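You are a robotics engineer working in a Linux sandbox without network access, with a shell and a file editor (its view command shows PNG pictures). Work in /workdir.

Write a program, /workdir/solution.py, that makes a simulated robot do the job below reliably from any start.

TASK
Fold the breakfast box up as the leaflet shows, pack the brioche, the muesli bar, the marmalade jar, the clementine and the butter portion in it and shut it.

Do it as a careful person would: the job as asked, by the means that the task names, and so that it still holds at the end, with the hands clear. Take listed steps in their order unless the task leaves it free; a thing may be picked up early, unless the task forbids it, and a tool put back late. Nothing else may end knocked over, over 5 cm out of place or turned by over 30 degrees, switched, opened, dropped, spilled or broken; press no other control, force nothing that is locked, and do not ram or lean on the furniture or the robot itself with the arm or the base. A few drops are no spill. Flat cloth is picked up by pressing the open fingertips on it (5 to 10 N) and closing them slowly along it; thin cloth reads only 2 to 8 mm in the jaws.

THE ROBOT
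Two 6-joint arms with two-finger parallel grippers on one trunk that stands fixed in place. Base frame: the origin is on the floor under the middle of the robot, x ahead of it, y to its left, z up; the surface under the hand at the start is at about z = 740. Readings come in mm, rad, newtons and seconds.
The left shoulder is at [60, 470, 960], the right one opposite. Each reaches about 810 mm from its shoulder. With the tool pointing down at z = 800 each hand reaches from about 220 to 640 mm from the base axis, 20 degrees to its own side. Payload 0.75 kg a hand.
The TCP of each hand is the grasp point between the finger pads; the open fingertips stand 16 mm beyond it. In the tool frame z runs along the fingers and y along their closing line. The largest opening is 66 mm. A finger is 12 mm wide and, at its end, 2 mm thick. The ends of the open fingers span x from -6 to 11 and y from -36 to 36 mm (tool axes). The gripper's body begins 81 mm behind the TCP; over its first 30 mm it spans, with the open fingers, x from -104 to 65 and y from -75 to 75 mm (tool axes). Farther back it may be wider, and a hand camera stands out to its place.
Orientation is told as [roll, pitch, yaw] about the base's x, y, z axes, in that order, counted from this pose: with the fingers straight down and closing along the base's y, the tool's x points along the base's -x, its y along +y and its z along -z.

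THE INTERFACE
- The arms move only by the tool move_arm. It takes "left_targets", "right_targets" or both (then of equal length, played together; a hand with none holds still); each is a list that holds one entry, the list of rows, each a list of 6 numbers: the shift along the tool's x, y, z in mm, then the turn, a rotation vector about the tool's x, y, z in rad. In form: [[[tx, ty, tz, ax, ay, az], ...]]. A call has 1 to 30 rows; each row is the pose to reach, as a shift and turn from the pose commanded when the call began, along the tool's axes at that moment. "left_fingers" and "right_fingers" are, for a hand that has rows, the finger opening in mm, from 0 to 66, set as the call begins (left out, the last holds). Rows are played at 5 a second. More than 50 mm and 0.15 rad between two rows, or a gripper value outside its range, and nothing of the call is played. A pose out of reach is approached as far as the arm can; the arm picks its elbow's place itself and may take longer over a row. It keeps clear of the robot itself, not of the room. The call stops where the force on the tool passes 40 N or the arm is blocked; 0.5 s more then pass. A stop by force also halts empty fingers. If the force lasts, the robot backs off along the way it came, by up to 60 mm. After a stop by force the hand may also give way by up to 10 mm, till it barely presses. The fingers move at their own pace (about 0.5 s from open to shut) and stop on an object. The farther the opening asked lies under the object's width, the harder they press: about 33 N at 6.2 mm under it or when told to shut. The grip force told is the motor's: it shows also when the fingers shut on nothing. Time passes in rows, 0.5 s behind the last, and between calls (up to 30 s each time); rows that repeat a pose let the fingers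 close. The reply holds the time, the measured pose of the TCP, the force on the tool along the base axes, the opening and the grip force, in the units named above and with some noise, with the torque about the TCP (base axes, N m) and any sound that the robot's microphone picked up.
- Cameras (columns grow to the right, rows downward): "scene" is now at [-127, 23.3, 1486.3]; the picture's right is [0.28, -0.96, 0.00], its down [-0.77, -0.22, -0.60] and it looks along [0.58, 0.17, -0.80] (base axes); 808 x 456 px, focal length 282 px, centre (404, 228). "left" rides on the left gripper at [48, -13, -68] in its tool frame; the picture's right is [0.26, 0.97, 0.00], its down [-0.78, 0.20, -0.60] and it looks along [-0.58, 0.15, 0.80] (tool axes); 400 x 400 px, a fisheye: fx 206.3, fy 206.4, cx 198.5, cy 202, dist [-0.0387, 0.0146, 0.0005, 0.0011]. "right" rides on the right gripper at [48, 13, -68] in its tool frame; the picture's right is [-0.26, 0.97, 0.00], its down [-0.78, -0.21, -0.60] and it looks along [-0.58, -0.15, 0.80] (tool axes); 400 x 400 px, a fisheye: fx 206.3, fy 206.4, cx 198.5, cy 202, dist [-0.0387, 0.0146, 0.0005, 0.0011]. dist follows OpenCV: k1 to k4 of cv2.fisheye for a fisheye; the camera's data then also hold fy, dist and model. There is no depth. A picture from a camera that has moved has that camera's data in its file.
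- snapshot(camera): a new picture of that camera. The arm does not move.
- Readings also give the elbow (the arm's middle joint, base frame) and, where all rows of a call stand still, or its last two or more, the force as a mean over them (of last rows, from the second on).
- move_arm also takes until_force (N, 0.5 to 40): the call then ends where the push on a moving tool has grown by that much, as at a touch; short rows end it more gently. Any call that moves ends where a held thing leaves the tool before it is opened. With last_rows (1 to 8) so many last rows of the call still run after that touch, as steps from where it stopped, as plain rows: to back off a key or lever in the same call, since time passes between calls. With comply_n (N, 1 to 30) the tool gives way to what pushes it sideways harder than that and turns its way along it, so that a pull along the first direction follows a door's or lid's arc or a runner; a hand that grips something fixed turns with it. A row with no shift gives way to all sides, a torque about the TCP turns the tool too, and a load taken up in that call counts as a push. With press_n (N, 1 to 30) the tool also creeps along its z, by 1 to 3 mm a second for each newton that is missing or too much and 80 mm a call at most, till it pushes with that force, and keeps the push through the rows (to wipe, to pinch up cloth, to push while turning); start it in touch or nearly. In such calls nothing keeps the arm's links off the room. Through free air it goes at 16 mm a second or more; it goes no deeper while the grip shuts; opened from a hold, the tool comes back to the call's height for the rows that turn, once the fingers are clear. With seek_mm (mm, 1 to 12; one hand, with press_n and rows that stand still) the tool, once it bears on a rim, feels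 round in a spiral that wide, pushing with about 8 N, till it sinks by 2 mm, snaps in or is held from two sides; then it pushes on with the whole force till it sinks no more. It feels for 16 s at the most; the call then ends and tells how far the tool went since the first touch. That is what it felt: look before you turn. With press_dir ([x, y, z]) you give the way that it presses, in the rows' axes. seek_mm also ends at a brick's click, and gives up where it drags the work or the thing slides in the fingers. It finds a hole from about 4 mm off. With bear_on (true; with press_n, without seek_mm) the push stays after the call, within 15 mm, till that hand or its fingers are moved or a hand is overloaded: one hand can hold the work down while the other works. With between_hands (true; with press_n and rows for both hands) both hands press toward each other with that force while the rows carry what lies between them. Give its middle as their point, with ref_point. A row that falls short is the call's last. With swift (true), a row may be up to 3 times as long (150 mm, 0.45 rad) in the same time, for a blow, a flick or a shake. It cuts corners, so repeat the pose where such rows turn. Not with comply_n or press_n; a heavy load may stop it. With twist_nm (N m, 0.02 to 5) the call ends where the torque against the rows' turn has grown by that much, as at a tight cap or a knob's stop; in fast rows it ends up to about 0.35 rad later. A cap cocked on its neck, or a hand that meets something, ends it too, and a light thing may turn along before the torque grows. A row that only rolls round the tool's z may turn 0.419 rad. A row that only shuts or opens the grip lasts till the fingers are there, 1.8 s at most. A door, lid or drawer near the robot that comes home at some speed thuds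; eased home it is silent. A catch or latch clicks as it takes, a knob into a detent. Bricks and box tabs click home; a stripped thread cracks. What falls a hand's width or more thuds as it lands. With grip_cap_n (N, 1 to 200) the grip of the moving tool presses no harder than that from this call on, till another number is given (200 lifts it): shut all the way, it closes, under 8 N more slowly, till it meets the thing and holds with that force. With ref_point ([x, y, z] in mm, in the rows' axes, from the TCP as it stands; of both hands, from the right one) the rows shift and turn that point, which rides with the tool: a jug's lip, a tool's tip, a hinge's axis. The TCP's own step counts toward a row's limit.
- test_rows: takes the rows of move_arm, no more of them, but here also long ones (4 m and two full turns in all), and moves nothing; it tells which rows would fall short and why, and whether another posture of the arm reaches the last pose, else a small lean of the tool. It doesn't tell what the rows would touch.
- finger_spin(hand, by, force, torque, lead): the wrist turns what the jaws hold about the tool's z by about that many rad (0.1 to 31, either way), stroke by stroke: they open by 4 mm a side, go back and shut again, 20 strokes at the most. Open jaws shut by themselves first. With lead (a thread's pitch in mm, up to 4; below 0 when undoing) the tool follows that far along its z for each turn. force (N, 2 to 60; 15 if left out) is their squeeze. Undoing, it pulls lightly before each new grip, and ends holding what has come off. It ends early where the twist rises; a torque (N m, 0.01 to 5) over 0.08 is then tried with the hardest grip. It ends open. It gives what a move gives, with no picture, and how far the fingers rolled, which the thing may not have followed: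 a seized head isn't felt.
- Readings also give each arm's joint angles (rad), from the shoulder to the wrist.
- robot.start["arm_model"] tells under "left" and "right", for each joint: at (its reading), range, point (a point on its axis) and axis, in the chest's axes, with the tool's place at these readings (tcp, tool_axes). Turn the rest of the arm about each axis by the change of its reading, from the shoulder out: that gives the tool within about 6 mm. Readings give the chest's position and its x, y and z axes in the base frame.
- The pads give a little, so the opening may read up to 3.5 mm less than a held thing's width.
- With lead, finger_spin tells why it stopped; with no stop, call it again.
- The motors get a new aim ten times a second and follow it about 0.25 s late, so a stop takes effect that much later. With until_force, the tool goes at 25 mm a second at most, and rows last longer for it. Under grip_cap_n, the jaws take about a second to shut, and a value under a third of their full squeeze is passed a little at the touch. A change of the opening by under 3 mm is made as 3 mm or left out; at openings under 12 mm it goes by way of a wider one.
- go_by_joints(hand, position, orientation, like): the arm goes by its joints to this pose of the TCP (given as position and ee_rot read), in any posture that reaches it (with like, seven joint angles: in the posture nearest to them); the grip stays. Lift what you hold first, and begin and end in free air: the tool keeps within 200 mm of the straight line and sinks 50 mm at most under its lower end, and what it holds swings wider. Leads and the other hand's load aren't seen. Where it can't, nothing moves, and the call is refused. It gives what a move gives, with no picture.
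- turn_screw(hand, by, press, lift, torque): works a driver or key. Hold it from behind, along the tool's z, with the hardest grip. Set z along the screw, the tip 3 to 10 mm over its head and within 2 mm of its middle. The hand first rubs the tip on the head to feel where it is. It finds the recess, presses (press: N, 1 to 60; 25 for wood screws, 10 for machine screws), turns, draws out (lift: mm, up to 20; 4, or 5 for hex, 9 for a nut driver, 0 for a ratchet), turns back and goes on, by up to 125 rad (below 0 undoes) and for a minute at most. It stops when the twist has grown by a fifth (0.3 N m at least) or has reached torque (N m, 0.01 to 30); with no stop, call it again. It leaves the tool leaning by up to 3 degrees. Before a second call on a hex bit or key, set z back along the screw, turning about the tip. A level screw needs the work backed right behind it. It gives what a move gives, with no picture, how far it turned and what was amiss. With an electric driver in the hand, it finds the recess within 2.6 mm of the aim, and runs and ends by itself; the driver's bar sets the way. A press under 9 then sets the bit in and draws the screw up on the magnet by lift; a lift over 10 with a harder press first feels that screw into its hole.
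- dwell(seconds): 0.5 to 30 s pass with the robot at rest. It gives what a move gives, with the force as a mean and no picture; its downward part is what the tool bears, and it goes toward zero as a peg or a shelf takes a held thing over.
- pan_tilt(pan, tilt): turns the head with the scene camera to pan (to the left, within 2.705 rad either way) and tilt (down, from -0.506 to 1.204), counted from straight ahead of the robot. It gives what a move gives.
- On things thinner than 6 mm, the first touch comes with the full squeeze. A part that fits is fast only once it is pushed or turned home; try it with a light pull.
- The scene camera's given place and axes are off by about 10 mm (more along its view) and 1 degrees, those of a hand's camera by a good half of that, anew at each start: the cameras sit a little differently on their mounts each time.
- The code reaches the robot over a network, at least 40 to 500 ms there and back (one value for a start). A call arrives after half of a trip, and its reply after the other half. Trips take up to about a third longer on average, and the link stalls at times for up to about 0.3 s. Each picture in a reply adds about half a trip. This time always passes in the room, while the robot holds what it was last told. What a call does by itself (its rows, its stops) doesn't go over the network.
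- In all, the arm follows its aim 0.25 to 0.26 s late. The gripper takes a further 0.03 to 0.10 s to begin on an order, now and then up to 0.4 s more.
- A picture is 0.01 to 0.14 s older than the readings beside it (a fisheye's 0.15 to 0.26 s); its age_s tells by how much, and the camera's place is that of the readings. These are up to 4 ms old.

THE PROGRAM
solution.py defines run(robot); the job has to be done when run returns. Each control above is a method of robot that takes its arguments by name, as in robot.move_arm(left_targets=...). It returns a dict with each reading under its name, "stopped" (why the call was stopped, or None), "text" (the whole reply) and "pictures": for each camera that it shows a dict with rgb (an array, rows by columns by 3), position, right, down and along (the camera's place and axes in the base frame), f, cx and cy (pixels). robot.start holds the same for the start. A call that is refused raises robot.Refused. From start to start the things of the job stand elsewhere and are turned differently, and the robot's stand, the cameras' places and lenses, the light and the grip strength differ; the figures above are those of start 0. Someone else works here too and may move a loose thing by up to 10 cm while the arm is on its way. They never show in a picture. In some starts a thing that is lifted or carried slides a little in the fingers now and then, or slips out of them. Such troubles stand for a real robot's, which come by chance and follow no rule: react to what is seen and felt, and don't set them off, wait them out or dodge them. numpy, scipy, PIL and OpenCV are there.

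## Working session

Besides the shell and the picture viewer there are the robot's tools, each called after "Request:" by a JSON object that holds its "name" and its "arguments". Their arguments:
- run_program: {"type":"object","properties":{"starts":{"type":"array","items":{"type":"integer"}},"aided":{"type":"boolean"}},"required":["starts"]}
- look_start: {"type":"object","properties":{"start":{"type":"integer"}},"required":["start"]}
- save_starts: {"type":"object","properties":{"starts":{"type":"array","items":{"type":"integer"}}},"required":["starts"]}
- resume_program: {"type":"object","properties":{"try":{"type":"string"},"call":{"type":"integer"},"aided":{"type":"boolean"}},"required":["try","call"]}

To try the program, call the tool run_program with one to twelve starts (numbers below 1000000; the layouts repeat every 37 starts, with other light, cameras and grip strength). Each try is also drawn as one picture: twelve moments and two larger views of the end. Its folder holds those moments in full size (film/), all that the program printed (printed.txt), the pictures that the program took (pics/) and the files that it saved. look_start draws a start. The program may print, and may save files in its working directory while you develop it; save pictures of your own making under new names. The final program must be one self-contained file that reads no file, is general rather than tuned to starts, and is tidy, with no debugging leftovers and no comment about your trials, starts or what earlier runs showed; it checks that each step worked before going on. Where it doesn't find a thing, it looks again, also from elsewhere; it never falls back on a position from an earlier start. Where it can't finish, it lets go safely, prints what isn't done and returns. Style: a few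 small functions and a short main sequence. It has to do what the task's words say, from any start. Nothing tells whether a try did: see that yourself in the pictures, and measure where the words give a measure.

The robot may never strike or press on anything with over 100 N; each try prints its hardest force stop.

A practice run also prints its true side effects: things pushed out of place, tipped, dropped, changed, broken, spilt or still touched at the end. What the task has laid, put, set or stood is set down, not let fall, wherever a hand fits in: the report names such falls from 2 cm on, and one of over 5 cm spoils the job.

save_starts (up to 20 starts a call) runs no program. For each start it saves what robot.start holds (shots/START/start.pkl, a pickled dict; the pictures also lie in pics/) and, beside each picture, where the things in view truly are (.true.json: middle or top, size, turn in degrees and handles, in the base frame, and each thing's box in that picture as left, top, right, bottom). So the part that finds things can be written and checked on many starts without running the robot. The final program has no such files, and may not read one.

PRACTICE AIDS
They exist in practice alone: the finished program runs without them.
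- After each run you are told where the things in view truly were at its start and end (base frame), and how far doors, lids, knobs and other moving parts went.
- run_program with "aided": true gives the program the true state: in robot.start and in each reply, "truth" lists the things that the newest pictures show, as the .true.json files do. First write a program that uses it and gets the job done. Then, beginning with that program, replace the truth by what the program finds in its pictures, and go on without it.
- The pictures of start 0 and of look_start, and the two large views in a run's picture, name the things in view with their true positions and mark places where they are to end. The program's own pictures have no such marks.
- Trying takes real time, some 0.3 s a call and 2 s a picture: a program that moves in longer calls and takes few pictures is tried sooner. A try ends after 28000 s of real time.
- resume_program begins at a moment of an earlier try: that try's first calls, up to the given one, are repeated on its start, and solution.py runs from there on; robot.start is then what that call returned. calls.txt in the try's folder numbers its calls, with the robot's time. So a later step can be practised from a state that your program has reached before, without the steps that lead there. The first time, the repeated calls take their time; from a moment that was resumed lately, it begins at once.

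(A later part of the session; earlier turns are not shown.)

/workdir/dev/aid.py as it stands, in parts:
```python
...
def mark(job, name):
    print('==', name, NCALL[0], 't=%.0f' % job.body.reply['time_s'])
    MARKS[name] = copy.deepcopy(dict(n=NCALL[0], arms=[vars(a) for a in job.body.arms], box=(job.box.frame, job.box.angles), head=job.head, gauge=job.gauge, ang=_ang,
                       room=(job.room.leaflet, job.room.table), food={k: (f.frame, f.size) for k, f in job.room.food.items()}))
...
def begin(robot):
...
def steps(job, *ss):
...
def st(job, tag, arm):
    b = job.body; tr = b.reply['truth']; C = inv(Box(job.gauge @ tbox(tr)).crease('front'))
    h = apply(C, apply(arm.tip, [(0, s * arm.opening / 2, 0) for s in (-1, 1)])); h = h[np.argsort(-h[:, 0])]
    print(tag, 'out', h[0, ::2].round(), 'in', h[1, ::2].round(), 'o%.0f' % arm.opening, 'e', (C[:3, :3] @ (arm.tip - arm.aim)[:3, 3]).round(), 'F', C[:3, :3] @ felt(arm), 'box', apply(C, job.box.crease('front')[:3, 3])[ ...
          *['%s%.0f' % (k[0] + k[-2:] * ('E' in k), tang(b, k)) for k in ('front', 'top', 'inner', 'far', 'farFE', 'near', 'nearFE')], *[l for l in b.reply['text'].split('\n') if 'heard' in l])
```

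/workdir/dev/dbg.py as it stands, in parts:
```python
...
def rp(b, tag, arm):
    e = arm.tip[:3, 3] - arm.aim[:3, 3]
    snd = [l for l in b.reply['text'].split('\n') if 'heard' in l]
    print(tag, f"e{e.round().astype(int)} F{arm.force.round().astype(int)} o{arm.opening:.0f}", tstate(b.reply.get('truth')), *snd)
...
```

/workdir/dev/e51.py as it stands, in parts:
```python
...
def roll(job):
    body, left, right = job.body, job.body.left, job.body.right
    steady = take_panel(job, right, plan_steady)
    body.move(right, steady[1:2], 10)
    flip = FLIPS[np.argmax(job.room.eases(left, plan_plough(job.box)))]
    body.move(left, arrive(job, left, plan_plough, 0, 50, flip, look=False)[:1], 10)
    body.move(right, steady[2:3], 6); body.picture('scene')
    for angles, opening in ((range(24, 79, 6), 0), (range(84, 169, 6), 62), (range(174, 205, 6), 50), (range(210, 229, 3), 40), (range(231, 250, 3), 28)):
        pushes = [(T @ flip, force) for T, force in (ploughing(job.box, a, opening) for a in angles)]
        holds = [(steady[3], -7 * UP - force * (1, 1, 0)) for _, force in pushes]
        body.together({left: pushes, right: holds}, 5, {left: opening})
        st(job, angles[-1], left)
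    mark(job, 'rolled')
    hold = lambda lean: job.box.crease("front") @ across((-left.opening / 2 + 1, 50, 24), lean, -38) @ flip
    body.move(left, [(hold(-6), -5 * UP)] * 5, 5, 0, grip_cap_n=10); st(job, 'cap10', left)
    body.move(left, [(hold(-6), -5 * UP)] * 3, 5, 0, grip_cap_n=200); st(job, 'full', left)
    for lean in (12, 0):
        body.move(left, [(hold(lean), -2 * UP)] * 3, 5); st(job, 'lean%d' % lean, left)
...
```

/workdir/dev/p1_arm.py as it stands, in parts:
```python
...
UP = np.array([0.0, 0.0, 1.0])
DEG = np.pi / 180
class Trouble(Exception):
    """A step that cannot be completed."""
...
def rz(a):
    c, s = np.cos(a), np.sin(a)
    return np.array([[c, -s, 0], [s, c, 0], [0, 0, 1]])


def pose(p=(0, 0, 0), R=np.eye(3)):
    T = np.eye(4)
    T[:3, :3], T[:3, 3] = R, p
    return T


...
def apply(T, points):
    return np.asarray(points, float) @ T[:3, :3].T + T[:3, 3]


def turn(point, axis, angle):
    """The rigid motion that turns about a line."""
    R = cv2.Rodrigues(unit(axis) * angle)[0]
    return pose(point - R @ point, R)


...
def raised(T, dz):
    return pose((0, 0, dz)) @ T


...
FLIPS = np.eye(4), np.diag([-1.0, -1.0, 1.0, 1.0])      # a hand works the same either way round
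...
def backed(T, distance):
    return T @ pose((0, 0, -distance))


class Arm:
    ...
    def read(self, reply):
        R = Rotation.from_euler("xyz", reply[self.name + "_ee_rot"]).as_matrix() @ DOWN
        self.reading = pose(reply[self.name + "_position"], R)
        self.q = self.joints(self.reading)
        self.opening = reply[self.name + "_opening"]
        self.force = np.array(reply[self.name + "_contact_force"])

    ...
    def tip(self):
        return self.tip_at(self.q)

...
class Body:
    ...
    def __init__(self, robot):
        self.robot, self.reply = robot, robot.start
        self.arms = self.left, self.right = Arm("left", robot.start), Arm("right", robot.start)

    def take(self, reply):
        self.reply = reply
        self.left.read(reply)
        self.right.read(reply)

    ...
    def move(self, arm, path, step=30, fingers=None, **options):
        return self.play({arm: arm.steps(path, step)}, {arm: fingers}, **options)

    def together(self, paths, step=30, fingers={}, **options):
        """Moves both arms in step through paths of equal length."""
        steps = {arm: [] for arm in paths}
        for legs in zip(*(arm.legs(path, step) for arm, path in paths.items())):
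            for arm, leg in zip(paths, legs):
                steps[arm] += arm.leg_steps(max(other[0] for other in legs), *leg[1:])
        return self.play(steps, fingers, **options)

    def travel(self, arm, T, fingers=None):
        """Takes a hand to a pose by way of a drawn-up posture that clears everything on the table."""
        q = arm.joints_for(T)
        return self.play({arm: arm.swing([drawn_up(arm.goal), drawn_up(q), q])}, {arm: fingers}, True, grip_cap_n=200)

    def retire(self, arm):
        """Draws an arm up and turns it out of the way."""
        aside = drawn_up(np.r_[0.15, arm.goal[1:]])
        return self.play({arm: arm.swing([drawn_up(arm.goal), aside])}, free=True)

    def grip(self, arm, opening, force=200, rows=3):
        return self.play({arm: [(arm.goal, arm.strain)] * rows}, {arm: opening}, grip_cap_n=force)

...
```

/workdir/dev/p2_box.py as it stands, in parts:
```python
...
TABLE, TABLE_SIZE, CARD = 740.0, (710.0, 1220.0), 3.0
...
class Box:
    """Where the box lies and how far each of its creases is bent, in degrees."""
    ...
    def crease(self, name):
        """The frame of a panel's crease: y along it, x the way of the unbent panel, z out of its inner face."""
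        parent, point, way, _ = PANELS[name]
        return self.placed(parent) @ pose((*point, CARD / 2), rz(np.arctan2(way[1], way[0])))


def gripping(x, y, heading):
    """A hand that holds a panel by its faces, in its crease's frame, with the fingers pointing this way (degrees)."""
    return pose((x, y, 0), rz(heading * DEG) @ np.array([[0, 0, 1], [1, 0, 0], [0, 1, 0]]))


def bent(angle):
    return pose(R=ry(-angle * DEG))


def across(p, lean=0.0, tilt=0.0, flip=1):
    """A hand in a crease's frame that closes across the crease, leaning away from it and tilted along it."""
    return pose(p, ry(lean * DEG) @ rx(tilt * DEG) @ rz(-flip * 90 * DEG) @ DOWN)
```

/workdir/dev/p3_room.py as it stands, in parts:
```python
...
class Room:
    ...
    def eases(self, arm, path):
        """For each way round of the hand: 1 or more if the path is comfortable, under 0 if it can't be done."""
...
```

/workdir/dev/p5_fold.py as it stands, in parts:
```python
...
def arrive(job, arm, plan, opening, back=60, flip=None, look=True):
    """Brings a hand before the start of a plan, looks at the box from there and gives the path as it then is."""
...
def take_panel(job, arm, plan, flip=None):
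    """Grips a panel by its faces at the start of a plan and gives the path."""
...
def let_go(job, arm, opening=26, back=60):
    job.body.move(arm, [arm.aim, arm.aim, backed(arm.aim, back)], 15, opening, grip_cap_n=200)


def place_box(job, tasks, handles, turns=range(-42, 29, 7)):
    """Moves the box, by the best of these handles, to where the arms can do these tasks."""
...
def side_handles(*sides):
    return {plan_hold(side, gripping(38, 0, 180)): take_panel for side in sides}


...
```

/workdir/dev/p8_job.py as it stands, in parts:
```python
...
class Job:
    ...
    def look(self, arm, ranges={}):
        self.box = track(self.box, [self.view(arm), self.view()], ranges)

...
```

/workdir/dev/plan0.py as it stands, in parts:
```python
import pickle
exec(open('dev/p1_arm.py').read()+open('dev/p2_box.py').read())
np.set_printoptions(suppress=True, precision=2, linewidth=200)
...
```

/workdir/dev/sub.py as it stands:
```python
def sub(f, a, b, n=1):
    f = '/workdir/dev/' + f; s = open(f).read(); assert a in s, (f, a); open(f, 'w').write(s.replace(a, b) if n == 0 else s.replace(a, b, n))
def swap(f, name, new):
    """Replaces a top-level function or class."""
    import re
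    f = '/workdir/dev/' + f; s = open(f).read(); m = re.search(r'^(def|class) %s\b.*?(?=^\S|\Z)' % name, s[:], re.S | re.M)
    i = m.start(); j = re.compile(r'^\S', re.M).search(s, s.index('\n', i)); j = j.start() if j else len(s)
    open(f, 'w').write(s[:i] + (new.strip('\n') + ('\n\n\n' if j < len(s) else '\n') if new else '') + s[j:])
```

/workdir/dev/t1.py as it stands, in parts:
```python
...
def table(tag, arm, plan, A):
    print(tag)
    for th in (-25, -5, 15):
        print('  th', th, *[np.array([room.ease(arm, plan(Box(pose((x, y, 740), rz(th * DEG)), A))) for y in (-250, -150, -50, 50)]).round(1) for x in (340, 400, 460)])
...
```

Request:
{"name": "resume_program", "arguments": {"try": "095_start12", "call": 257, "aided": true}}

```text
start 12: the program ran to its end; ended at 700 s after 22 calls; force stops 0; side effects: bb box front is still touched; bb box inner is still touched; bb box right side is still touched; picture: runs/097_start12/film.png
truly, at the start (base frame, mm): breakfast box middle [323.0, -70.0, 741.0], turned -174.0 degrees; brioche middle [386.0, 334.0, 757.0], turned -118.0 degrees; breakfast box inside top [323.0, -72.0, 743.0], turned -174.0 degrees; muesli bar middle [596.0, 299.0, 749.0], turned 87.0 degrees; marmalade jar middle [608.0, 126.0, 760.0], turned 90.0 degrees; clementine middle [518.0, 130.0, 759.0], turned 10.0 degrees; butter portion middle [489.0, 202.0, 748.0], turned 21.0 degrees; breakfast box back wall middle [337.0, -195.0, 741.0], turned to -0.0 degrees (shut 90.0, open 0.0); breakfast box left side middle [453.0, -56.0, 741.0], turned to 0.0 degrees (shut 90.0, open 0.0); breakfast box front wall middle [309.0, 55.0, 741.0], turned to -0.0 degrees (shut 90.0, open 0.0); breakfast box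 right side middle [193.0, -85.0, 741.0], turned to 0.0 degrees (shut 90.0, open 0.0); breakfast box left back ear middle [466.0, -178.0, 741.0], turned to 0.0 degrees (shut 90.0, open 0.0); breakfast box wall top middle [305.0, 87.0, 741.0], turned to -0.0 degrees (shut 90.0, open 0.0); breakfast box left front ear middle [439.0, 66.0, 741.0], turned to -0.0 degrees (shut 90.0, open 0.0); breakfast box right back ear middle [206.0, -207.0, 741.0], turned to 0.0 degrees (shut 90.0, open 0.0); breakfast box right front ear middle [180.0, 37.0, 741.0], turned to -0.0 degrees (shut 90.0, open 0.0)
truly, at the end (base frame, mm): breakfast box middle [424.0, -149.0, 742.0], turned 164.0 degrees; brioche middle [386.0, 334.0, 757.0], turned -118.0 degrees; breakfast box inside top [424.0, -150.0, 743.0], turned 164.0 degrees; muesli bar middle [596.0, 299.0, 749.0], turned 87.0 degrees; marmalade jar middle [608.0, 126.0, 760.0], turned 90.0 degrees; clementine middle [518.0, 130.0, 759.0], turned 10.0 degrees; butter portion middle [489.0, 202.0, 748.0], turned 21.0 degrees; breakfast box right front ear middle [380.0, -39.0, 772.0], turned to 90.0 degrees (shut 90.0, open 0.0); breakfast box right back ear middle [328.0, -219.0, 772.0], turned to 87.0 degrees (shut 90.0, open 0.0); breakfast box inner wall middle [450.0, -62.0, 774.0], turned to 119.4 degrees (shut 90.0, open 0.0); breakfast box front wall middle [451.0, -56.0, 771.0], turned to 90.4 degrees (shut 90.0, open 0.0); breakfast box wall top middle [450.0, -59.0, 801.0], turned to 60.1 degrees (shut 90.0, open 0.0); breakfast box right side middle [326.0, -120.0, 771.0], turned to 87.8 degrees (shut 90.0, open 0.0); breakfast box back wall middle [389.0, -269.0, 742.0], turned to 0.0 degrees (shut 90.0, open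 0.0); breakfast box left front ear middle [521.0, -80.0, 772.0], turned to 90.0 degrees (shut 90.0, open 0.0); breakfast box left back ear middle [468.0, -260.0, 772.0], turned to 86.3 degrees (shut 90.0, open 0.0)
truly, parts that move: breakfast box back wall turns from 90 (shut) to 0 (open) degrees: -0 at the start, -7.6 to 1.6 on the way, 0 at the end; breakfast box left side turns from 90 (shut) to 0 (open) degrees: 0 at the start, -0.1 to 148.5 on the way, 81.8 at the end; breakfast box front wall turns from 90 (shut) to 0 (open) degrees: -0 at the start, -2.4 to 90.7 on the way, 90.4 at the end; breakfast box right side turns from 90 (shut) to 0 (open) degrees: 0 at the start, -0.1 to 148.1 on the way, 87.8 at the end; breakfast box left back ear turns from 90 (shut) to 0 (open) degrees: 0 at the start, -29.7 to 148.4 on the way, 86.3 at the end; breakfast box wall top turns from 90 (shut) to 0 (open) degrees: -0 at the start, -0.3 to 60.1 on the way, 60.1 at the end; breakfast box left front ear turns from 90 (shut) to 0 (open) degrees: -0 at the start, -28.2 to 144.6 on the way, 90 at the end; breakfast box right back ear turns from 90 (shut) to 0 (open) degrees: 0 at the start, -28.4 to 149.6 on the way, 87 at the end
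```

Request:
{"name": "resume_program", "arguments": {"try": "091_start7", "call": 247, "aided": true}}

```text
start 7: the program ran to its end; ended at 626 s after 21 calls; force stops 0; side effects: bb box front is still touched; bb box inner is still touched; bb box right side is still touched; picture: runs/098_start7/film.png
truly, at the start (base frame, mm): breakfast box middle [435.0, -220.0, 741.0], turned -166.0 degrees; brioche middle [386.0, 236.0, 757.0], turned -118.0 degrees; breakfast box inside top [435.0, -221.0, 743.0], turned -166.0 degrees; muesli bar middle [514.0, 193.0, 749.0], turned 66.0 degrees; marmalade jar middle [598.0, 91.0, 760.0], turned 16.0 degrees; clementine middle [305.0, 34.0, 759.0], turned -4.0 degrees; butter portion middle [303.0, 155.0, 748.0], turned -69.0 degrees; breakfast box front wall middle [404.0, -98.0, 741.0], turned to -0.0 degrees (shut 90.0, open 0.0); breakfast box wall top middle [396.0, -66.0, 741.0], turned to -0.0 degrees (shut 90.0, open 0.0); breakfast box right front ear middle [278.0, -132.0, 741.0], turned to -0.0 degrees (shut 90.0, open 0.0); breakfast box right side middle [308.0, -251.0, 741.0], turned to 0.0 degrees (shut 90.0, open 0.0); breakfast box inner wall middle [388.0, -35.0, 741.0], turned to -0.0 degrees (shut 90.0, open 0.0); breakfast box left front ear middle [531.0, -69.0, 741.0], turned to -0.0 degrees (shut 90.0, open 0.0); breakfast box left side middle [561.0, -188.0, 741.0], turned to 0.0 degrees (shut 90.0, open 0.0); breakfast box back wall middle [465.0, -342.0, 741.0], turned to -0.0 degrees (shut 90.0, open 0.0); breakfast box right back ear middle [338.0, -370.0, 741.0], turned to 0.0 degrees (shut 90.0, open 0.0)
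truly, at the end (base frame, mm): breakfast box middle [441.0, -160.0, 741.0], turned 152.0 degrees; brioche middle [386.0, 236.0, 757.0], turned -118.0 degrees; breakfast box inside top [440.0, -162.0, 743.0], turned 152.0 degrees; muesli bar middle [514.0, 193.0, 749.0], turned 66.0 degrees; marmalade jar middle [598.0, 91.0, 760.0], turned 16.0 degrees; clementine middle [305.0, 34.0, 759.0], turned -4.0 degrees; butter portion middle [303.0, 155.0, 748.0], turned -69.0 degrees; breakfast box right front ear middle [419.0, -44.0, 772.0], turned to 90.0 degrees (shut 90.0, open 0.0); breakfast box right back ear middle [332.0, -211.0, 772.0], turned to 86.7 degrees (shut 90.0, open 0.0); breakfast box inner wall middle [483.0, -80.0, 774.0], turned to 120.0 degrees (shut 90.0, open 0.0); breakfast box front wall middle [485.0, -75.0, 771.0], turned to 90.4 degrees (shut 90.0, open 0.0); breakfast box wall top middle [484.0, -78.0, 801.0], turned to 59.5 degrees (shut 90.0, open 0.0); breakfast box right side middle [350.0, -113.0, 771.0], turned to 87.7 degrees (shut 90.0, open 0.0); breakfast box back wall middle [383.0, -272.0, 741.0], turned to 0.0 degrees (shut 90.0, open 0.0); breakfast box left front ear middle [549.0, -112.0, 772.0], turned to 90.0 degrees (shut 90.0, open 0.0); breakfast box left back ear middle [462.0, -278.0, 772.0], turned to 86.8 degrees (shut 90.0, open 0.0)
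truly, parts that move: breakfast box front wall turns from 90 (shut) to 0 (open) degrees: -0 at the start, -0.7 to 91.3 on the way, 90.4 at the end; breakfast box wall top turns from 90 (shut) to 0 (open) degrees: -0 at the start, -0 to 59.5 on the way, 59.5 at the end; breakfast box right front ear turns from 90 (shut) to 0 (open) degrees: -0 at the start, -0 to 106.1 on the way, 90 at the end; breakfast box right side turns from 90 (shut) to 0 (open) degrees: 0 at the start, 0 to 87.7 on the way, 87.7 at the end; breakfast box inner wall turns from 90 (shut) to 0 (open) degrees: -0 at the start, -0 to 123.8 on the way, 120 at the end; breakfast box left front ear turns from 90 (shut) to 0 (open) degrees: -0 at the start, -0 to 96.1 on the way, 90 at the end; breakfast box left side turns from 90 (shut) to 0 (open) degrees: 0 at the start, 0 to 78.8 on the way, 78.8 at the end; breakfast box back wall turns from 90 (shut) to 0 (open) degrees: -0 at the start, -0.1 to 1.5 on the way, 0 at the end
```

```bash
cd /workdir && ./last 2
```

```text
05:27:26
runs/097_start12
== roll 257 t=641
  look 262 box[424, -144, 742] -15 t0 nearBE=87 near=86 nearFE=87 farBE=87 far=82 
78 out [26. 96.] in [26. 96.] o0 e [ 1. -1. -2.] F [-1.4  0.2  3.2] box [3. 3.] f71 t7 i6 fnan fFE86 n86 nFE87
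168 out [22. 48.] in [-36.  71.] o62 e [ 2. -2. -1.] F [-0.1  1.1 -0.5] box [3. 7.] f91 t55 i26 fnan fFE98 n86 nFE95
204 out [13. 34.] in [-37.  42.] o50 e [ 2.  2. -7.] F [ 0.7  0.9 -2.8] box [3. 7.] f88 t56 i75 fnan fFE89 n86 nFE89
228 out [ 7. 28.] in [-34.  28.] o41 e [-2.  4. -7.] F [ 0.5 -0.3 -0.3] box [3. 6.] f88 t56 i91 fnan fFE89 n86 nFE89
249 out [ 1. 30.] in [-28.  28.] o28 e [-7.  3.  1.] F [ 0.9 -0.4 -4.4] box [4. 6.] f89 t55 i99 fnan fFE90 n87 nFE90
== rolled 275 t=691
cap10 out [-1. 31.] in [-26.  29.] o25 e [-3.  0.  6.] F [-0.  -0.5 -2.4] box [5. 9.] f90 t54 i103 fnan fFE92 n87 nFE92
full out [-0. 30.] in [-9. 29.] o9 e [ 2. -3.  5.] F [-0.2  0.8 -2.7] box [ 7. 10.] f90 t60 i120 fnan fFE90 n88 nFE90
lean12 out [-1. 29.] in [-12.  31.] o11 e [-6.  1.  6.] F [ -2.6  -4.5 -13.5] box [5. 9.] f90 t57 i120 fnan fFE90 n88 nFE90
lean0 out [-1. 27.] in [-9. 27.] o8 e [-4.  2.  3.] F [-0.1 -1.2 -4.5] box [5. 5.] f90 t60 i119 fnan fFE90 n88 nFE90
== end 279 t=700
runs/098_start7
== roll 247 t=573
  look 252 box[439, -157, 742] -27 t0 nearBE=87 near=82 nearFE=87 farBE=87 far=79 
78 out [23. 96.] in [23. 96.] o0 e [ 1. -0. -2.] F [-2.2 -0.9 -1.2] box [-1.  3.] f72 t7 i6 fnan fFE86 n86 nFE87
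168 out [26. 47.] in [-32.  70.] o62 e [ 7. -2. -3.] F [-3.1 -3.1 -9.4] box [2. 8.] f91 t31 i52 fnan fFE96 n85 nFE106
204 out [13. 48.] in [-36.  56.] o50 e [ 3. -5.  7.] F [-1.4 -1.1 -7.1] box [2. 8.] f91 t23 i86 fnan fFE93 n85 nFE97
228 out [ 1. 43.] in [-39.  45.] o40 e [-8. -2.  9.] F [-0.2 -2.3 -7.8] box [3. 7.] f91 t25 i99 fnan fFE92 n85 nFE93
249 out [ 1. 40.] in [-29.  37.] o31 e [-7. -2. 10.] F [ -1.   -3.9 -12.4] box [3. 7.] f90 t30 i112 fnan fFE91 n85 nFE91
== rolled 264 t=618
cap10 out [ 1. 32.] in [-25.  29.] o27 e [ 0. -4.  6.] F [ -1.8  -3.4 -12.9] box [3. 7.] f90 t40 i114 fnan fFE91 n86 nFE91
full out [ 1. 30.] in [-11.  29.] o12 e [ 5. -4.  5.] F [-0.7  0.6 -1.3] box [4. 7.] f90 t50 i124 fnan fFE90 n87 nFE90
lean12 out [ 0. 28.] in [-10.  30.] o10 e [-3. -1.  5.] F [ -9.  -19.5 -31.4] box [3. 6.] f90 t56 i121 fnan fFE90 n88 nFE90
lean0 out [-1. 27.] in [-9. 27.] o8 e [-2. -2.  3.] F [ -1.6  -3.8 -10.8] box [2. 6.] f90 t60 i120 fnan fFE90 n88 nFE90
== end 268 t=626
```

```bash
cd /workdir && python - <<'EOF'
s = open('dev/e51.py').read()
i = s.index("    mark(job, 'rolled')")
s = s[:i] + '''    hold = lambda: job.box.crease("front") @ across((-left.opening / 2 + 1, 50, 24), 0, -38) @ flip
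    for _ in range(2):
        body.move(left, [(hold(), -5 * UP)] * 4, 5, 0, grip_cap_n=200); st(job, 'full', left)
    let_go(job, right)
    job.box.angles.update({"front": 90, "top": 60, "inner": 120, "far front ear": 90, "near front ear": 90})
    path = arrive(job, right, plan_press, 9, 25)
    body.move(right, path[:1], 5, free=True)
    push = job.box.crease("front")[:3, :3] @ (-0.05, 0, -1)
    body.move(right, [path[1], (path[1], 15 * push)], 4); st(job, 'press', right)
    body.move(left, [hold()] * 6, 5, 0, grip_cap_n=5); st(job, 'soft', left)
    body.move(right, [(path[1], force * push) for force in np.linspace(18, 30, 10)]); st(job, 30, right); rp(body, 30, right)
    body.grip(left, 13); st(job, 'o13', left)
    body.grip(left, 0, 5, 6); st(job, 'soft', left)
    ridge = pose(left.tip[:3, 3] * (1, 1, 0) + (0, 0, TABLE + 65), hold()[:3, :3])
    body.move(left, [raised(ridge, -40)] * 3 + [raised(ridge, 15)], 10, 20, grip_cap_n=200); st(job, 'out', left)
    body.grip(left, 0)
    body.move(left, [ridge] + [(ridge, -18 * UP)] * 20, 5); st(job, 'both', left)
    body.together({left: [ridge, backed(ridge, 60)], right: [path[1], backed(path[1], 60)]}, 15)
    job.box.angles.update({"front": 90, "top": 84, "inner": 96, "far": 89, "near": 89, "far front ear": 90, "near front ear": 90})
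    body.retire(left)
    job.look(right)
def run(robot):
    steps(begin(robot), roll)
'''
open('dev/e52.py', 'w').write(s)
EOF
./res 095_start12:end 091_start7:end 095_start3:end dev/e52.py
```

```text
resume 095_start12 call 257
resume 091_start7 call 247
resume 095_start3 call 248
```

Request:
{"name": "resume_program", "arguments": {"try": "095_start12", "call": 257, "aided": true}}

```text
start 12: the program ran to its end; ended at 745 s after 40 calls; force stops 0; side effects: none; picture: runs/099_start12/film.png
truly, at the start (base frame, mm): breakfast box middle [323.0, -70.0, 741.0], turned -174.0 degrees; brioche middle [386.0, 334.0, 757.0], turned -118.0 degrees; breakfast box inside top [323.0, -72.0, 743.0], turned -174.0 degrees; muesli bar middle [596.0, 299.0, 749.0], turned 87.0 degrees; marmalade jar middle [608.0, 126.0, 760.0], turned 90.0 degrees; clementine middle [518.0, 130.0, 759.0], turned 10.0 degrees; butter portion middle [489.0, 202.0, 748.0], turned 21.0 degrees; breakfast box back wall middle [337.0, -195.0, 741.0], turned to -0.0 degrees (shut 90.0, open 0.0); breakfast box left side middle [453.0, -56.0, 741.0], turned to 0.0 degrees (shut 90.0, open 0.0); breakfast box front wall middle [309.0, 55.0, 741.0], turned to -0.0 degrees (shut 90.0, open 0.0); breakfast box right side middle [193.0, -85.0, 741.0], turned to 0.0 degrees (shut 90.0, open 0.0); breakfast box left back ear middle [466.0, -178.0, 741.0], turned to 0.0 degrees (shut 90.0, open 0.0); breakfast box wall top middle [305.0, 87.0, 741.0], turned to -0.0 degrees (shut 90.0, open 0.0); breakfast box left front ear middle [439.0, 66.0, 741.0], turned to -0.0 degrees (shut 90.0, open 0.0); breakfast box right back ear middle [206.0, -207.0, 741.0], turned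 to 0.0 degrees (shut 90.0, open 0.0); breakfast box right front ear middle [180.0, 37.0, 741.0], turned to -0.0 degrees (shut 90.0, open 0.0)
truly, at the end (base frame, mm): breakfast box middle [428.0, -150.0, 742.0], turned 165.0 degrees; brioche middle [386.0, 334.0, 757.0], turned -118.0 degrees; breakfast box inside top [427.0, -152.0, 743.0], turned 165.0 degrees; muesli bar middle [596.0, 299.0, 749.0], turned 87.0 degrees; marmalade jar middle [608.0, 126.0, 760.0], turned 90.0 degrees; clementine middle [518.0, 130.0, 759.0], turned 10.0 degrees; butter portion middle [489.0, 202.0, 748.0], turned 21.0 degrees; breakfast box left front ear middle [522.0, -79.0, 771.0], turned to 89.6 degrees (shut 90.0, open 0.0); breakfast box wall top middle [452.0, -60.0, 799.0], turned to 92.8 degrees (shut 90.0, open 0.0); breakfast box inner wall middle [451.0, -64.0, 771.0], turned to 86.5 degrees (shut 90.0, open 0.0); breakfast box front wall middle [453.0, -57.0, 771.0], turned to 89.5 degrees (shut 90.0, open 0.0); breakfast box left side middle [526.0, -176.0, 771.0], turned to 89.7 degrees (shut 90.0, open 0.0); breakfast box right front ear middle [382.0, -42.0, 771.0], turned to 89.6 degrees (shut 90.0, open 0.0); leaflet middle [710.0, -165.0, 873.0], turned -91.0 degrees; breakfast box left back ear middle [474.0, -261.0, 771.0], turned to 86.3 degrees (shut 90.0, open 0.0); breakfast box right side middle [330.0, -125.0, 771.0], turned to 89.7 degrees (shut 90.0, open 0.0)
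truly, parts that move: breakfast box back wall turns from 90 (shut) to 0 (open) degrees: -0 at the start, -0.2 to 1.4 on the way, -0.2 at the end; breakfast box left side turns from 90 (shut) to 0 (open) degrees: 0 at the start, 0 to 89.7 on the way, 89.7 at the end; breakfast box front wall turns from 90 (shut) to 0 (open) degrees: -0 at the start, -1.7 to 90.7 on the way, 89.5 at the end; breakfast box right side turns from 90 (shut) to 0 (open) degrees: 0 at the start, 0 to 89.7 on the way, 89.7 at the end; breakfast box left back ear turns from 90 (shut) to 0 (open) degrees: 0 at the start, 0 to 86.6 on the way, 86.3 at the end; breakfast box wall top turns from 90 (shut) to 0 (open) degrees: -0 at the start, -0.3 to 94.1 on the way, 92.8 at the end; breakfast box left front ear turns from 90 (shut) to 0 (open) degrees: -0 at the start, -0 to 97.8 on the way, 89.6 at the end; breakfast box right back ear turns from 90 (shut) to 0 (open) degrees: 0 at the start, 0 to 87.2 on the way, 87 at the end
```

Request:
{"name": "resume_program", "arguments": {"try": "091_start7", "call": 247, "aided": true}}

```text
start 7: the program ran to its end; ended at 666 s after 39 calls; force stops 1, the hardest at 40 N; side effects: none; picture: runs/100_start7/film.png
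truly, at the start (base frame, mm): breakfast box middle [435.0, -220.0, 741.0], turned -166.0 degrees; brioche middle [386.0, 236.0, 757.0], turned -118.0 degrees; breakfast box inside top [435.0, -221.0, 743.0], turned -166.0 degrees; muesli bar middle [514.0, 193.0, 749.0], turned 66.0 degrees; marmalade jar middle [598.0, 91.0, 760.0], turned 16.0 degrees; clementine middle [305.0, 34.0, 759.0], turned -4.0 degrees; butter portion middle [303.0, 155.0, 748.0], turned -69.0 degrees; breakfast box front wall middle [404.0, -98.0, 741.0], turned to -0.0 degrees (shut 90.0, open 0.0); breakfast box wall top middle [396.0, -66.0, 741.0], turned to -0.0 degrees (shut 90.0, open 0.0); breakfast box right front ear middle [278.0, -132.0, 741.0], turned to -0.0 degrees (shut 90.0, open 0.0); breakfast box right side middle [308.0, -251.0, 741.0], turned to 0.0 degrees (shut 90.0, open 0.0); breakfast box inner wall middle [388.0, -35.0, 741.0], turned to -0.0 degrees (shut 90.0, open 0.0); breakfast box left front ear middle [531.0, -69.0, 741.0], turned to -0.0 degrees (shut 90.0, open 0.0); breakfast box left side middle [561.0, -188.0, 741.0], turned to 0.0 degrees (shut 90.0, open 0.0); breakfast box back wall middle [465.0, -342.0, 741.0], turned to -0.0 degrees (shut 90.0, open 0.0); breakfast box right back ear middle [338.0, -370.0, 741.0], turned to 0.0 degrees (shut 90.0, open 0.0)
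truly, at the end (base frame, mm): breakfast box middle [441.0, -178.0, 742.0], turned 153.0 degrees; brioche middle [386.0, 236.0, 757.0], turned -118.0 degrees; breakfast box inside top [440.0, -180.0, 743.0], turned 153.0 degrees; muesli bar middle [514.0, 193.0, 749.0], turned 66.0 degrees; marmalade jar middle [598.0, 91.0, 760.0], turned 16.0 degrees; clementine middle [305.0, 34.0, 759.0], turned -4.0 degrees; butter portion middle [303.0, 155.0, 748.0], turned -69.0 degrees; breakfast box inner wall middle [489.0, -84.0, 803.0], turned to 71.0 degrees (shut 90.0, open 0.0); breakfast box left front ear middle [552.0, -128.0, 774.0], turned to 85.4 degrees (shut 90.0, open 0.0); breakfast box wall top middle [501.0, -60.0, 791.0], turned to 39.0 degrees (shut 90.0, open 0.0); breakfast box front wall middle [493.0, -76.0, 764.0], turned to 51.6 degrees (shut 90.0, open 0.0); breakfast box left side middle [535.0, -226.0, 770.0], turned to 81.6 degrees (shut 90.0, open 0.0); breakfast box right front ear middle [417.0, -60.0, 773.0], turned to 87.0 degrees (shut 90.0, open 0.0); breakfast box left back ear middle [466.0, -298.0, 774.0], turned to 86.7 degrees (shut 90.0, open 0.0); breakfast box right side middle [348.0, -131.0, 771.0], turned to 84.9 degrees (shut 90.0, open 0.0); breakfast box right back ear middle [331.0, -229.0, 773.0], turned to 86.5 degrees (shut 90.0, open 0.0)
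truly, parts that move: breakfast box front wall turns from 90 (shut) to 0 (open) degrees: -0 at the start, -0.3 to 91.1 on the way, 51.6 at the end; breakfast box wall top turns from 90 (shut) to 0 (open) degrees: -0 at the start, -0 to 73.8 on the way, 39 at the end; breakfast box right front ear turns from 90 (shut) to 0 (open) degrees: -0 at the start, -0 to 101.9 on the way, 87 at the end; breakfast box right side turns from 90 (shut) to 0 (open) degrees: 0 at the start, 0 to 88.5 on the way, 84.9 at the end; breakfast box inner wall turns from 90 (shut) to 0 (open) degrees: -0 at the start, -0 to 123.8 on the way, 71 at the end; breakfast box left front ear turns from 90 (shut) to 0 (open) degrees: -0 at the start, -0 to 95.9 on the way, 85.4 at the end; breakfast box left side turns from 90 (shut) to 0 (open) degrees: 0 at the start, 0 to 88.5 on the way, 81.6 at the end; breakfast box back wall turns from 90 (shut) to 0 (open) degrees: -0 at the start, -0.1 to 1.6 on the way, -0 at the end
```

```bash
cd /workdir && ./last 2
```

```text
05:32:43
runs/099_start12
== roll 257 t=641
  look 262 box[424, -144, 742] -15 t0 nearBE=87 near=86 nearFE=87 farBE=87 far=82 
78 out [27. 96.] in [27. 96.] o0 e [ 1. -2. -2.] F [-3.  -1.2 -2.4] box [4. 4.] f71 t7 i6 fnan fFE86 n86 nFE87
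168 out [21. 49.] in [-36.  71.] o62 e [ 2. -2. -1.] F [-2.8 -2.2 -6.3] box [3. 7.] f91 t55 i25 fnan fFE98 n86 nFE94
204 out [14. 35.] in [-36.  42.] o50 e [ 2.  1. -7.] F [-0.6 -0.4 -5.4] box [3. 7.] f89 t57 i75 fnan fFE92 n86 nFE91
228 out [ 7. 26.] in [-34.  27.] o41 e [-2.  4. -9.] F [ 0.  -1.  -3.6] box [3. 5.] f88 t58 i91 fnan fFE89 n86 nFE89
249 out [ 1. 30.] in [-27.  28.] o28 e [-6.  3.  0.] F [ 0.8 -0.4 -3.1] box [4. 6.] f89 t57 i98 fnan fFE90 n87 nFE90
full out [-1. 28.] in [-9. 27.] o8 e [ 3. -2.  3.] F [-0.4  0.4 -4.8] box [ 7. 10.] f90 t62 i117 fnan fFE90 n88 nFE90
full out [-1. 28.] in [-9. 28.] o8 e [-5.  1.  4.] F [ 0.1 -0.9 -7.3] box [5. 6.] f90 t62 i118 fnan fFE90 n88 nFE90
  look 283 box[427, -148, 742] -15 t0 nearFE=90 inner=118 front=90 top=61 farFE=90 near=88 far=88  ERR [ 1.6  2.5 -0.6] {'near': (84, 88), 'far': (83, 88)}
press out [-6. 65.] in [-6. 65.] o10 e [-1.  1.  2.] F [ -1.    0.  -11.5] box [ 2. -2.] f90 t61 i118 f88 fFE90 n88 nFE90
soft out [-0. 29.] in [-9. 29.] o9 e [-8.  8.  5.] F [ 0.5 -2.   5.4] box [ 4. -2.] f90 t67 i113 f88 fFE90 n88 nFE90
30 out [-8. 63.] in [-8. 63.] o9 e [-4.  1.  0.] F [ -1.   0. -26.] box [ 4. -2.] f90 t80 i101 f89 fFE90 n89 nFE90 heard: click, click
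30 e[-2 -4  0] F[ 2  2 33] o9 box[428, -150, 743] -14 t1 inner=101 top=80  heard: click, click
o13 out [ 3. 33.] in [-10.  33.] o13 e [-7.  2.  9.] F [ 0.7 -0.3  8. ] box [ 4. -2.] f90 t83 i98 f89 fFE90 n89 nFE90
soft out [-1. 34.] in [-10.  34.] o9 e [-8.  2. 10.] F [ 1.  -0.   7.6] box [ 4. -0.] f90 t86 i94 f89 fFE90 n89 nFE90
out out [ 2. 85.] in [-18.  85.] o20 e [-3. -1.  6.] F [1.  1.2 4.6] box [ 4. -0.] f90 t90 i90 f89 fFE90 n89 nFE90
both out [-6. 63.] in [-6. 63.] o0 e [-1.  1. -0.] F [ -0.3  -0.7 -17.7] box [ 4. -0.] f90 t94 i86 f90 fFE90 n90 nFE90
  look 297 box[428, -150, 742] -15 t0 top=93 inner=86 far=90 near=90  ERR [0.6 2.2 0. ] {'top': (84, 93), 'inner': (96, 86)}
== end 297 t=743
runs/100_start7
== roll 247 t=573
  look 252 box[439, -157, 742] -27 t0 nearBE=87 near=82 nearFE=87 farBE=87 far=79 
78 out [25. 96.] in [25. 96.] o0 e [ 3. -1. -3.] F [-2.8 -1.3 -3.3] box [-1.  4.] f71 t7 i6 fnan fFE86 n86 nFE87
168 out [25. 48.] in [-33.  71.] o62 e [ 5. -1. -1.] F [ -5.   -7.4 -15.2] box [3. 7.] f91 t32 i49 fnan fFE96 n85 nFE102
204 out [13. 47.] in [-37.  55.] o51 e [ 2. -3.  6.] F [ -2.6  -4.3 -10.2] box [3. 7.] f91 t24 i88 fnan fFE93 n85 nFE97
228 out [ 1. 43.] in [-39.  44.] o40 e [-8. -1.  8.] F [ -1.4  -5.2 -13. ] box [3. 7.] f90 t26 i100 fnan fFE92 n85 nFE92
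249 out [ 1. 40.] in [-30.  38.] o32 e [-8. -1. 10.] F [ -1.3  -5.  -12.1] box [3. 7.] f90 t30 i110 fnan fFE91 n85 nFE91
full out [ 1. 39.] in [-20.  39.] o20 e [ 3. -4. 15.] F [-1.9 -3.2 -4.9] box [ 4. 10.] f90 t37 i116 fnan fFE90 n86 nFE90
full out [-0. 37.] in [-11.  37.] o10 e [ 1. -4. 13.] F [ -2.1  -3.9 -10.2] box [ 4. 10.] f90 t49 i124 fnan fFE90 n87 nFE90
  look 272 box[443, -163, 742] -28 t0 nearFE=90 top=59 inner=120 front=90 farFE=90 near=88 far=88 
press out [-7. 63.] in [-7. 63.] o10 e [-0.  0. -0.] F [  2.3  -1.5 -24.2] box [-1. -1.] f90 t60 i120 f88 fFE90 n88 nFE90
soft out [-0. 35.] in [-8. 35.] o8 e [-6. -0. 11.] F [ -2.6  -7.1 -11.9] box [4. 5.] f90 t64 i116 f88 fFE90 n88 nFE90
  !! stopped in row 10 (right hand): the force on the tool passed its limit at 40 N (the readings are from after the stop); the commanded pose is now the measured on
30 out [-8. 63.] in [-8. 63.] o10 e [0. 0. 0.] F [ 0.3 -0.1 -4.1] box [4. 5.] f90 t74 i106 f88 fFE90 n88 nFE90
30 e[0 0 0] F[-11  -7  -1] o10 box[447, -171, 742] -27 t0 top=74 inner=106 
o13 out [ 1. 34.] in [-11.  34.] o12 e [-6.  0. 10.] F [ -3.3  -8.9 -14.3] box [3. 4.] f90 t63 i111 f88 fFE90 n88 nFE90
soft out [ 1. 34.] in [-7. 34.] o9 e [-6. -0. 10.] F [ -2.6  -7.1 -12.6] box [6. 4.] f90 t70 i110 f88 fFE90 n88 nFE90
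out out [ 8. 92.] in [-12.  92.] o20 e [-5.  1. 13.] F [ -2.8  -7.3 -13. ] box [12.  1.] f59 t39 i72 f84 fFE87 n85 nFE87
both out [ 7. 65.] in [ 7. 65.] o0 e [4. 7. 1.] F [ -6.  -14.1 -33.7] box [12.  2.] f55 t40 i73 f85 fFE84 n85 nFE87
  look 286 box[441, -178, 742] -27 t0 inner=71 farFE=85 top=39 front=52 far=82 nearFE=87 near=85  ERR [-0.3 -1.7  0.1] {'top': (84, 39), 'far front ear': (90, 85), 'inner': (96, 71), 'front': (90, 52)
== end 286 t=666
```

```bash
cd /workdir && cp dev/p6_front.py /tmp/p6_old.py && cat > dev/p6_front.py <<'EOF'


# ---------------------------------------------------------------- the front wall

def rocked(box, angle):
    """The box with its front lifted, while the end of its lid stays on the table."""
    return Box(box.frame @ turn(np.array([0, -388, 0]), (1, 0, 0), angle * DEG), box.angles)


def ploughing(box, front, over, opening):
    """The left hand and its force where one fingertip has raised the front wall and bent the inner wall over."""
    tip = (-2, 0, 58) + apply(bent(90 + over / 2), (6.9, 0, 0)) + apply(bent(90 + over), (35, 0, -1.5))
    force = -np.interp(over, (0, 18, 45, 70, 126), (1.5, 3, 2, 0.5, 0)), 0, -np.interp(over, (0, 60, 126), (0, 4, 7))
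    lean, crease = np.interp(front + over, (24, 90, 180, 216, 250), (46, 42, 18, 4, -6)), box.crease("front")
    hand = across(apply(bent(front - 90), tip + (0, 50, 0)), lean, -np.interp(lean, (0, 15, 30, 45), (38, 33, 22, 5)))
    return crease @ hand @ pose((0, opening / 2, 0)), (crease @ bent(front - 90))[:3, :3] @ force


def plan_plough(box):
    return np.array([ploughing(box, min(a, 90), max(0, a - 90), 50 * (a > 80))[0] for a in range(24, 241, 12)])


def plan_steady(box):
    """The right hand rocks the box by its near side, sets it down and holds that side all but upright."""
    return np.array([rocked(box, rock).crease("near") @ bent(lean) @ gripping(38, 65, 195)
                     for rock, lean in ((0, box.angles["near"]), (8, 72), (1, 76), (0, 86))])


def plan_press(box):
    """The right fingertips come down on the ridge of the doubled wall."""
    return np.array([box.crease("front") @ across((-6, -75, z), -5) @ pose(R=rz(90 * DEG)) for z in (80, 63)])


def roll_front(job):
    """Raises the front wall, rolls the inner wall over the ears and pinches both. Gives the left hand's pose."""
    body, left, right = job.body, job.body.left, job.body.right
    steady = take_panel(job, right, plan_steady)
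    box, flip = job.box, FLIPS[np.argmax(job.room.eases(left, plan_plough(job.box)))]
    front, over = max(24, box.angles["front"] - 12), max(0, box.angles["top"] + box.angles["inner"] - 25)
    body.move(right, [steady[1 if front < 30 else 3]], 10)
    start = ploughing(box, front, over, 62 * (over > 0))[0] @ flip
    body.travel(left, backed(start, 50), 62 * (over > 0))
    body.move(left, [start], 10)
    body.move(right, [steady[2 if front < 30 else 3]], 6)
    stages = [([(a, over) for a in np.linspace(front, 82, 10)], 62 * (over > 0))]
    for low, high, opening in ((0, 80, 62), (80, 115, 50), (115, 140, 40), (140, 160, 28)):
        stages.append(([(90, max(a, over)) for a in range(low, high, 4)], opening))
    for angles, opening in stages:
        pushes = [(T @ flip, force) for T, force in (ploughing(box, *a, opening) for a in angles)]
        holds = [(steady[3], -7 * UP - force * (1, 1, 0)) for _, force in pushes]
        body.together({left: pushes, right: holds}, 5, {left: opening}); st(job, opening, left)
    for _ in range(4):
        hold = box.crease("front") @ across((1 - left.opening / 2, 50, 24), 0, -38) @ flip
        body.move(left, [(hold, -5 * UP)] * 8, 5, 0); st(job, 'full', left)
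    return hold


def bear_down(body, arm, T, reading):
    """Presses down at a pose ever harder, till the force reads this much."""
    force = 8
    for _ in range(5):
        body.move(arm, [(T, -force * UP)] * 2, 4); rp(body, 'bear %d' % force, arm)
        force += 0.7 * (reading - np.linalg.norm(arm.force))


def latch_front(job, hold):
    """Presses the ridge down while the left fingers keep the walls together. Tells whether the tabs clicked."""
    body, left, right = job.body, job.body.left, job.body.right
    job.box.angles.update({"front": 90, "top": 90, "inner": 90, "far": 89, "near": 89, "far front ear": 90, "near front ear": 90})
    body.clicked = False
    above, ridge = arrive(job, right, plan_press, 9, 25)
    body.move(right, [above], 5, free=True)
    for _ in range(4):
        body.move(left, [hold] * 6, 5, 0, grip_cap_n=6); st(job, 'soft', left)
        bear_down(body, right, ridge, 34); st(job, 'borne', right)
        body.grip(left, 13, rows=15); st(job, 'o13', left)
        if body.clicked:
            break
    body.move(left, [hold] * 3 + [raised(hold, 70)], 10, 24); st(job, 'out', left)
    bear_down(body, right, ridge, 34)
    body.retire(left); st(job, 'gone', right)
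    body.move(right, [ridge, backed(ridge, 80)], 15)
    return body.clicked


def fold_front(job):
    left, right = job.body.left, job.body.right
    for _ in range(3):
        place_box(job, [(left, plan_plough), (right, plan_steady), (right, plan_press)], side_handles("far", "near"))
        hold = roll_front(job)
        let_go(job, right)
        if 6 < left.opening < 14 and latch_front(job, hold):
            return job.look(right)
        let_go(job, left, 66, 80)
        job.body.retire(left)
        job.box.angles.update(front=52, top=40, inner=70, far=83, near=83)
        job.look(right, {"inner": (-40, 100), "front": (0, 90)})
    raise Trouble("the front wall doesn't latch")
EOF
python - <<'EOF'
exec(open('dev/sub.py').read())
sub('p1_arm.py', "self.robot, self.reply = robot, robot.start", "self.robot, self.reply, self.clicked = robot, robot.start, False")
sub('p1_arm.py', "        self.reply = reply\n", "        self.reply, self.clicked = reply, self.clicked or \"click\" in reply[\"text\"]\n")
sub('aid.py', "    b = job.body; tr = b.reply['truth'];", "    if not job.body.reply.get('truth'): return rp(job.body, tag, arm)\n    b = job.body; tr = b.reply['truth'];")
EOF
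cat > dev/e53.py <<'EOF'
def run(robot):
    steps(begin(robot), fold_front, raise_back, fold_lid_edges)
EOF
./res 095_start12:end 091_start7:end 095_start3:end dev/e53.py
```

```text
resume 095_start12 call 257
resume 091_start7 call 247
resume 095_start3 call 248
```

Request:
{"name": "resume_program", "arguments": {"try": "091_start7", "call": 247, "aided": true}}

```text
start 7: the program ran to its end; ended at 891 s after 126 calls; force stops 0; side effects: none; picture: runs/101_start7/film.png
truly, at the start (base frame, mm): breakfast box middle [435.0, -220.0, 741.0], turned -166.0 degrees; brioche middle [386.0, 236.0, 757.0], turned -118.0 degrees; breakfast box inside top [435.0, -221.0, 743.0], turned -166.0 degrees; muesli bar middle [514.0, 193.0, 749.0], turned 66.0 degrees; marmalade jar middle [598.0, 91.0, 760.0], turned 16.0 degrees; clementine middle [305.0, 34.0, 759.0], turned -4.0 degrees; butter portion middle [303.0, 155.0, 748.0], turned -69.0 degrees; breakfast box front wall middle [404.0, -98.0, 741.0], turned to -0.0 degrees (shut 90.0, open 0.0); breakfast box wall top middle [396.0, -66.0, 741.0], turned to -0.0 degrees (shut 90.0, open 0.0); breakfast box right front ear middle [278.0, -132.0, 741.0], turned to -0.0 degrees (shut 90.0, open 0.0); breakfast box right side middle [308.0, -251.0, 741.0], turned to 0.0 degrees (shut 90.0, open 0.0); breakfast box inner wall middle [388.0, -35.0, 741.0], turned to -0.0 degrees (shut 90.0, open 0.0); breakfast box left front ear middle [531.0, -69.0, 741.0], turned to -0.0 degrees (shut 90.0, open 0.0); breakfast box left side middle [561.0, -188.0, 741.0], turned to 0.0 degrees (shut 90.0, open 0.0); breakfast box back wall middle [465.0, -342.0, 741.0], turned to -0.0 degrees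 (shut 90.0, open 0.0); breakfast box right back ear middle [338.0, -370.0, 741.0], turned to 0.0 degrees (shut 90.0, open 0.0)
truly, at the end (base frame, mm): breakfast box middle [425.0, -112.0, 741.0], turned 178.0 degrees; brioche middle [386.0, 236.0, 757.0], turned -118.0 degrees; breakfast box inside top [425.0, -114.0, 743.0], turned 178.0 degrees; muesli bar middle [514.0, 193.0, 749.0], turned 66.0 degrees; marmalade jar middle [598.0, 91.0, 760.0], turned 16.0 degrees; clementine middle [305.0, 34.0, 759.0], turned -4.0 degrees; butter portion middle [303.0, 155.0, 748.0], turned -69.0 degrees; breakfast box lid flap middle [414.0, -415.0, 878.0], turned to 78.7 degrees (shut 90.0, open 0.0); breakfast box lid middle [417.0, -341.0, 812.0], turned to -1.0 degrees (shut 90.0, open 0.0); breakfast box right lid wing middle [320.0, -330.0, 834.0], turned to 88.3 degrees (shut 90.0, open 0.0); breakfast box left lid wing middle [515.0, -337.0, 834.0], turned to 88.9 degrees (shut 90.0, open 0.0); breakfast box back wall middle [420.0, -235.0, 755.0], turned to 28.6 degrees (shut 90.0, open 0.0); breakfast box right back ear middle [349.0, -205.0, 771.0], turned to 86.1 degrees (shut 90.0, open 0.0); breakfast box left back ear middle [494.0, -210.0, 771.0], turned to 86.3 degrees (shut 90.0, open 0.0); breakfast box right side middle [323.0, -109.0, 771.0], turned to 89.7 degrees (shut 90.0, open 0.0); breakfast box left side middle [526.0, -116.0, 771.0], turned to 89.6 degrees (shut 90.0, open 0.0)
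truly, parts that move: breakfast box front wall turns from 90 (shut) to 0 (open) degrees: -0 at the start, -1.6 to 91.4 on the way, 89.5 at the end; breakfast box wall top turns from 90 (shut) to 0 (open) degrees: -0 at the start, -0.2 to 93.9 on the way, 85.8 at the end; breakfast box right front ear turns from 90 (shut) to 0 (open) degrees: -0 at the start, -0 to 108.1 on the way, 89.8 at the end; breakfast box right side turns from 90 (shut) to 0 (open) degrees: 0 at the start, 0 to 89.7 on the way, 89.7 at the end; breakfast box inner wall turns from 90 (shut) to 0 (open) degrees: -0 at the start, -0.1 to 122 on the way, 93.4 at the end; breakfast box left front ear turns from 90 (shut) to 0 (open) degrees: -0 at the start, -0 to 97 on the way, 89.8 at the end; breakfast box left side turns from 90 (shut) to 0 (open) degrees: 0 at the start, 0 to 89.7 on the way, 89.6 at the end; breakfast box back wall turns from 90 (shut) to 0 (open) degrees: -0 at the start, -0.2 to 88.8 on the way, 28.6 at the end
```

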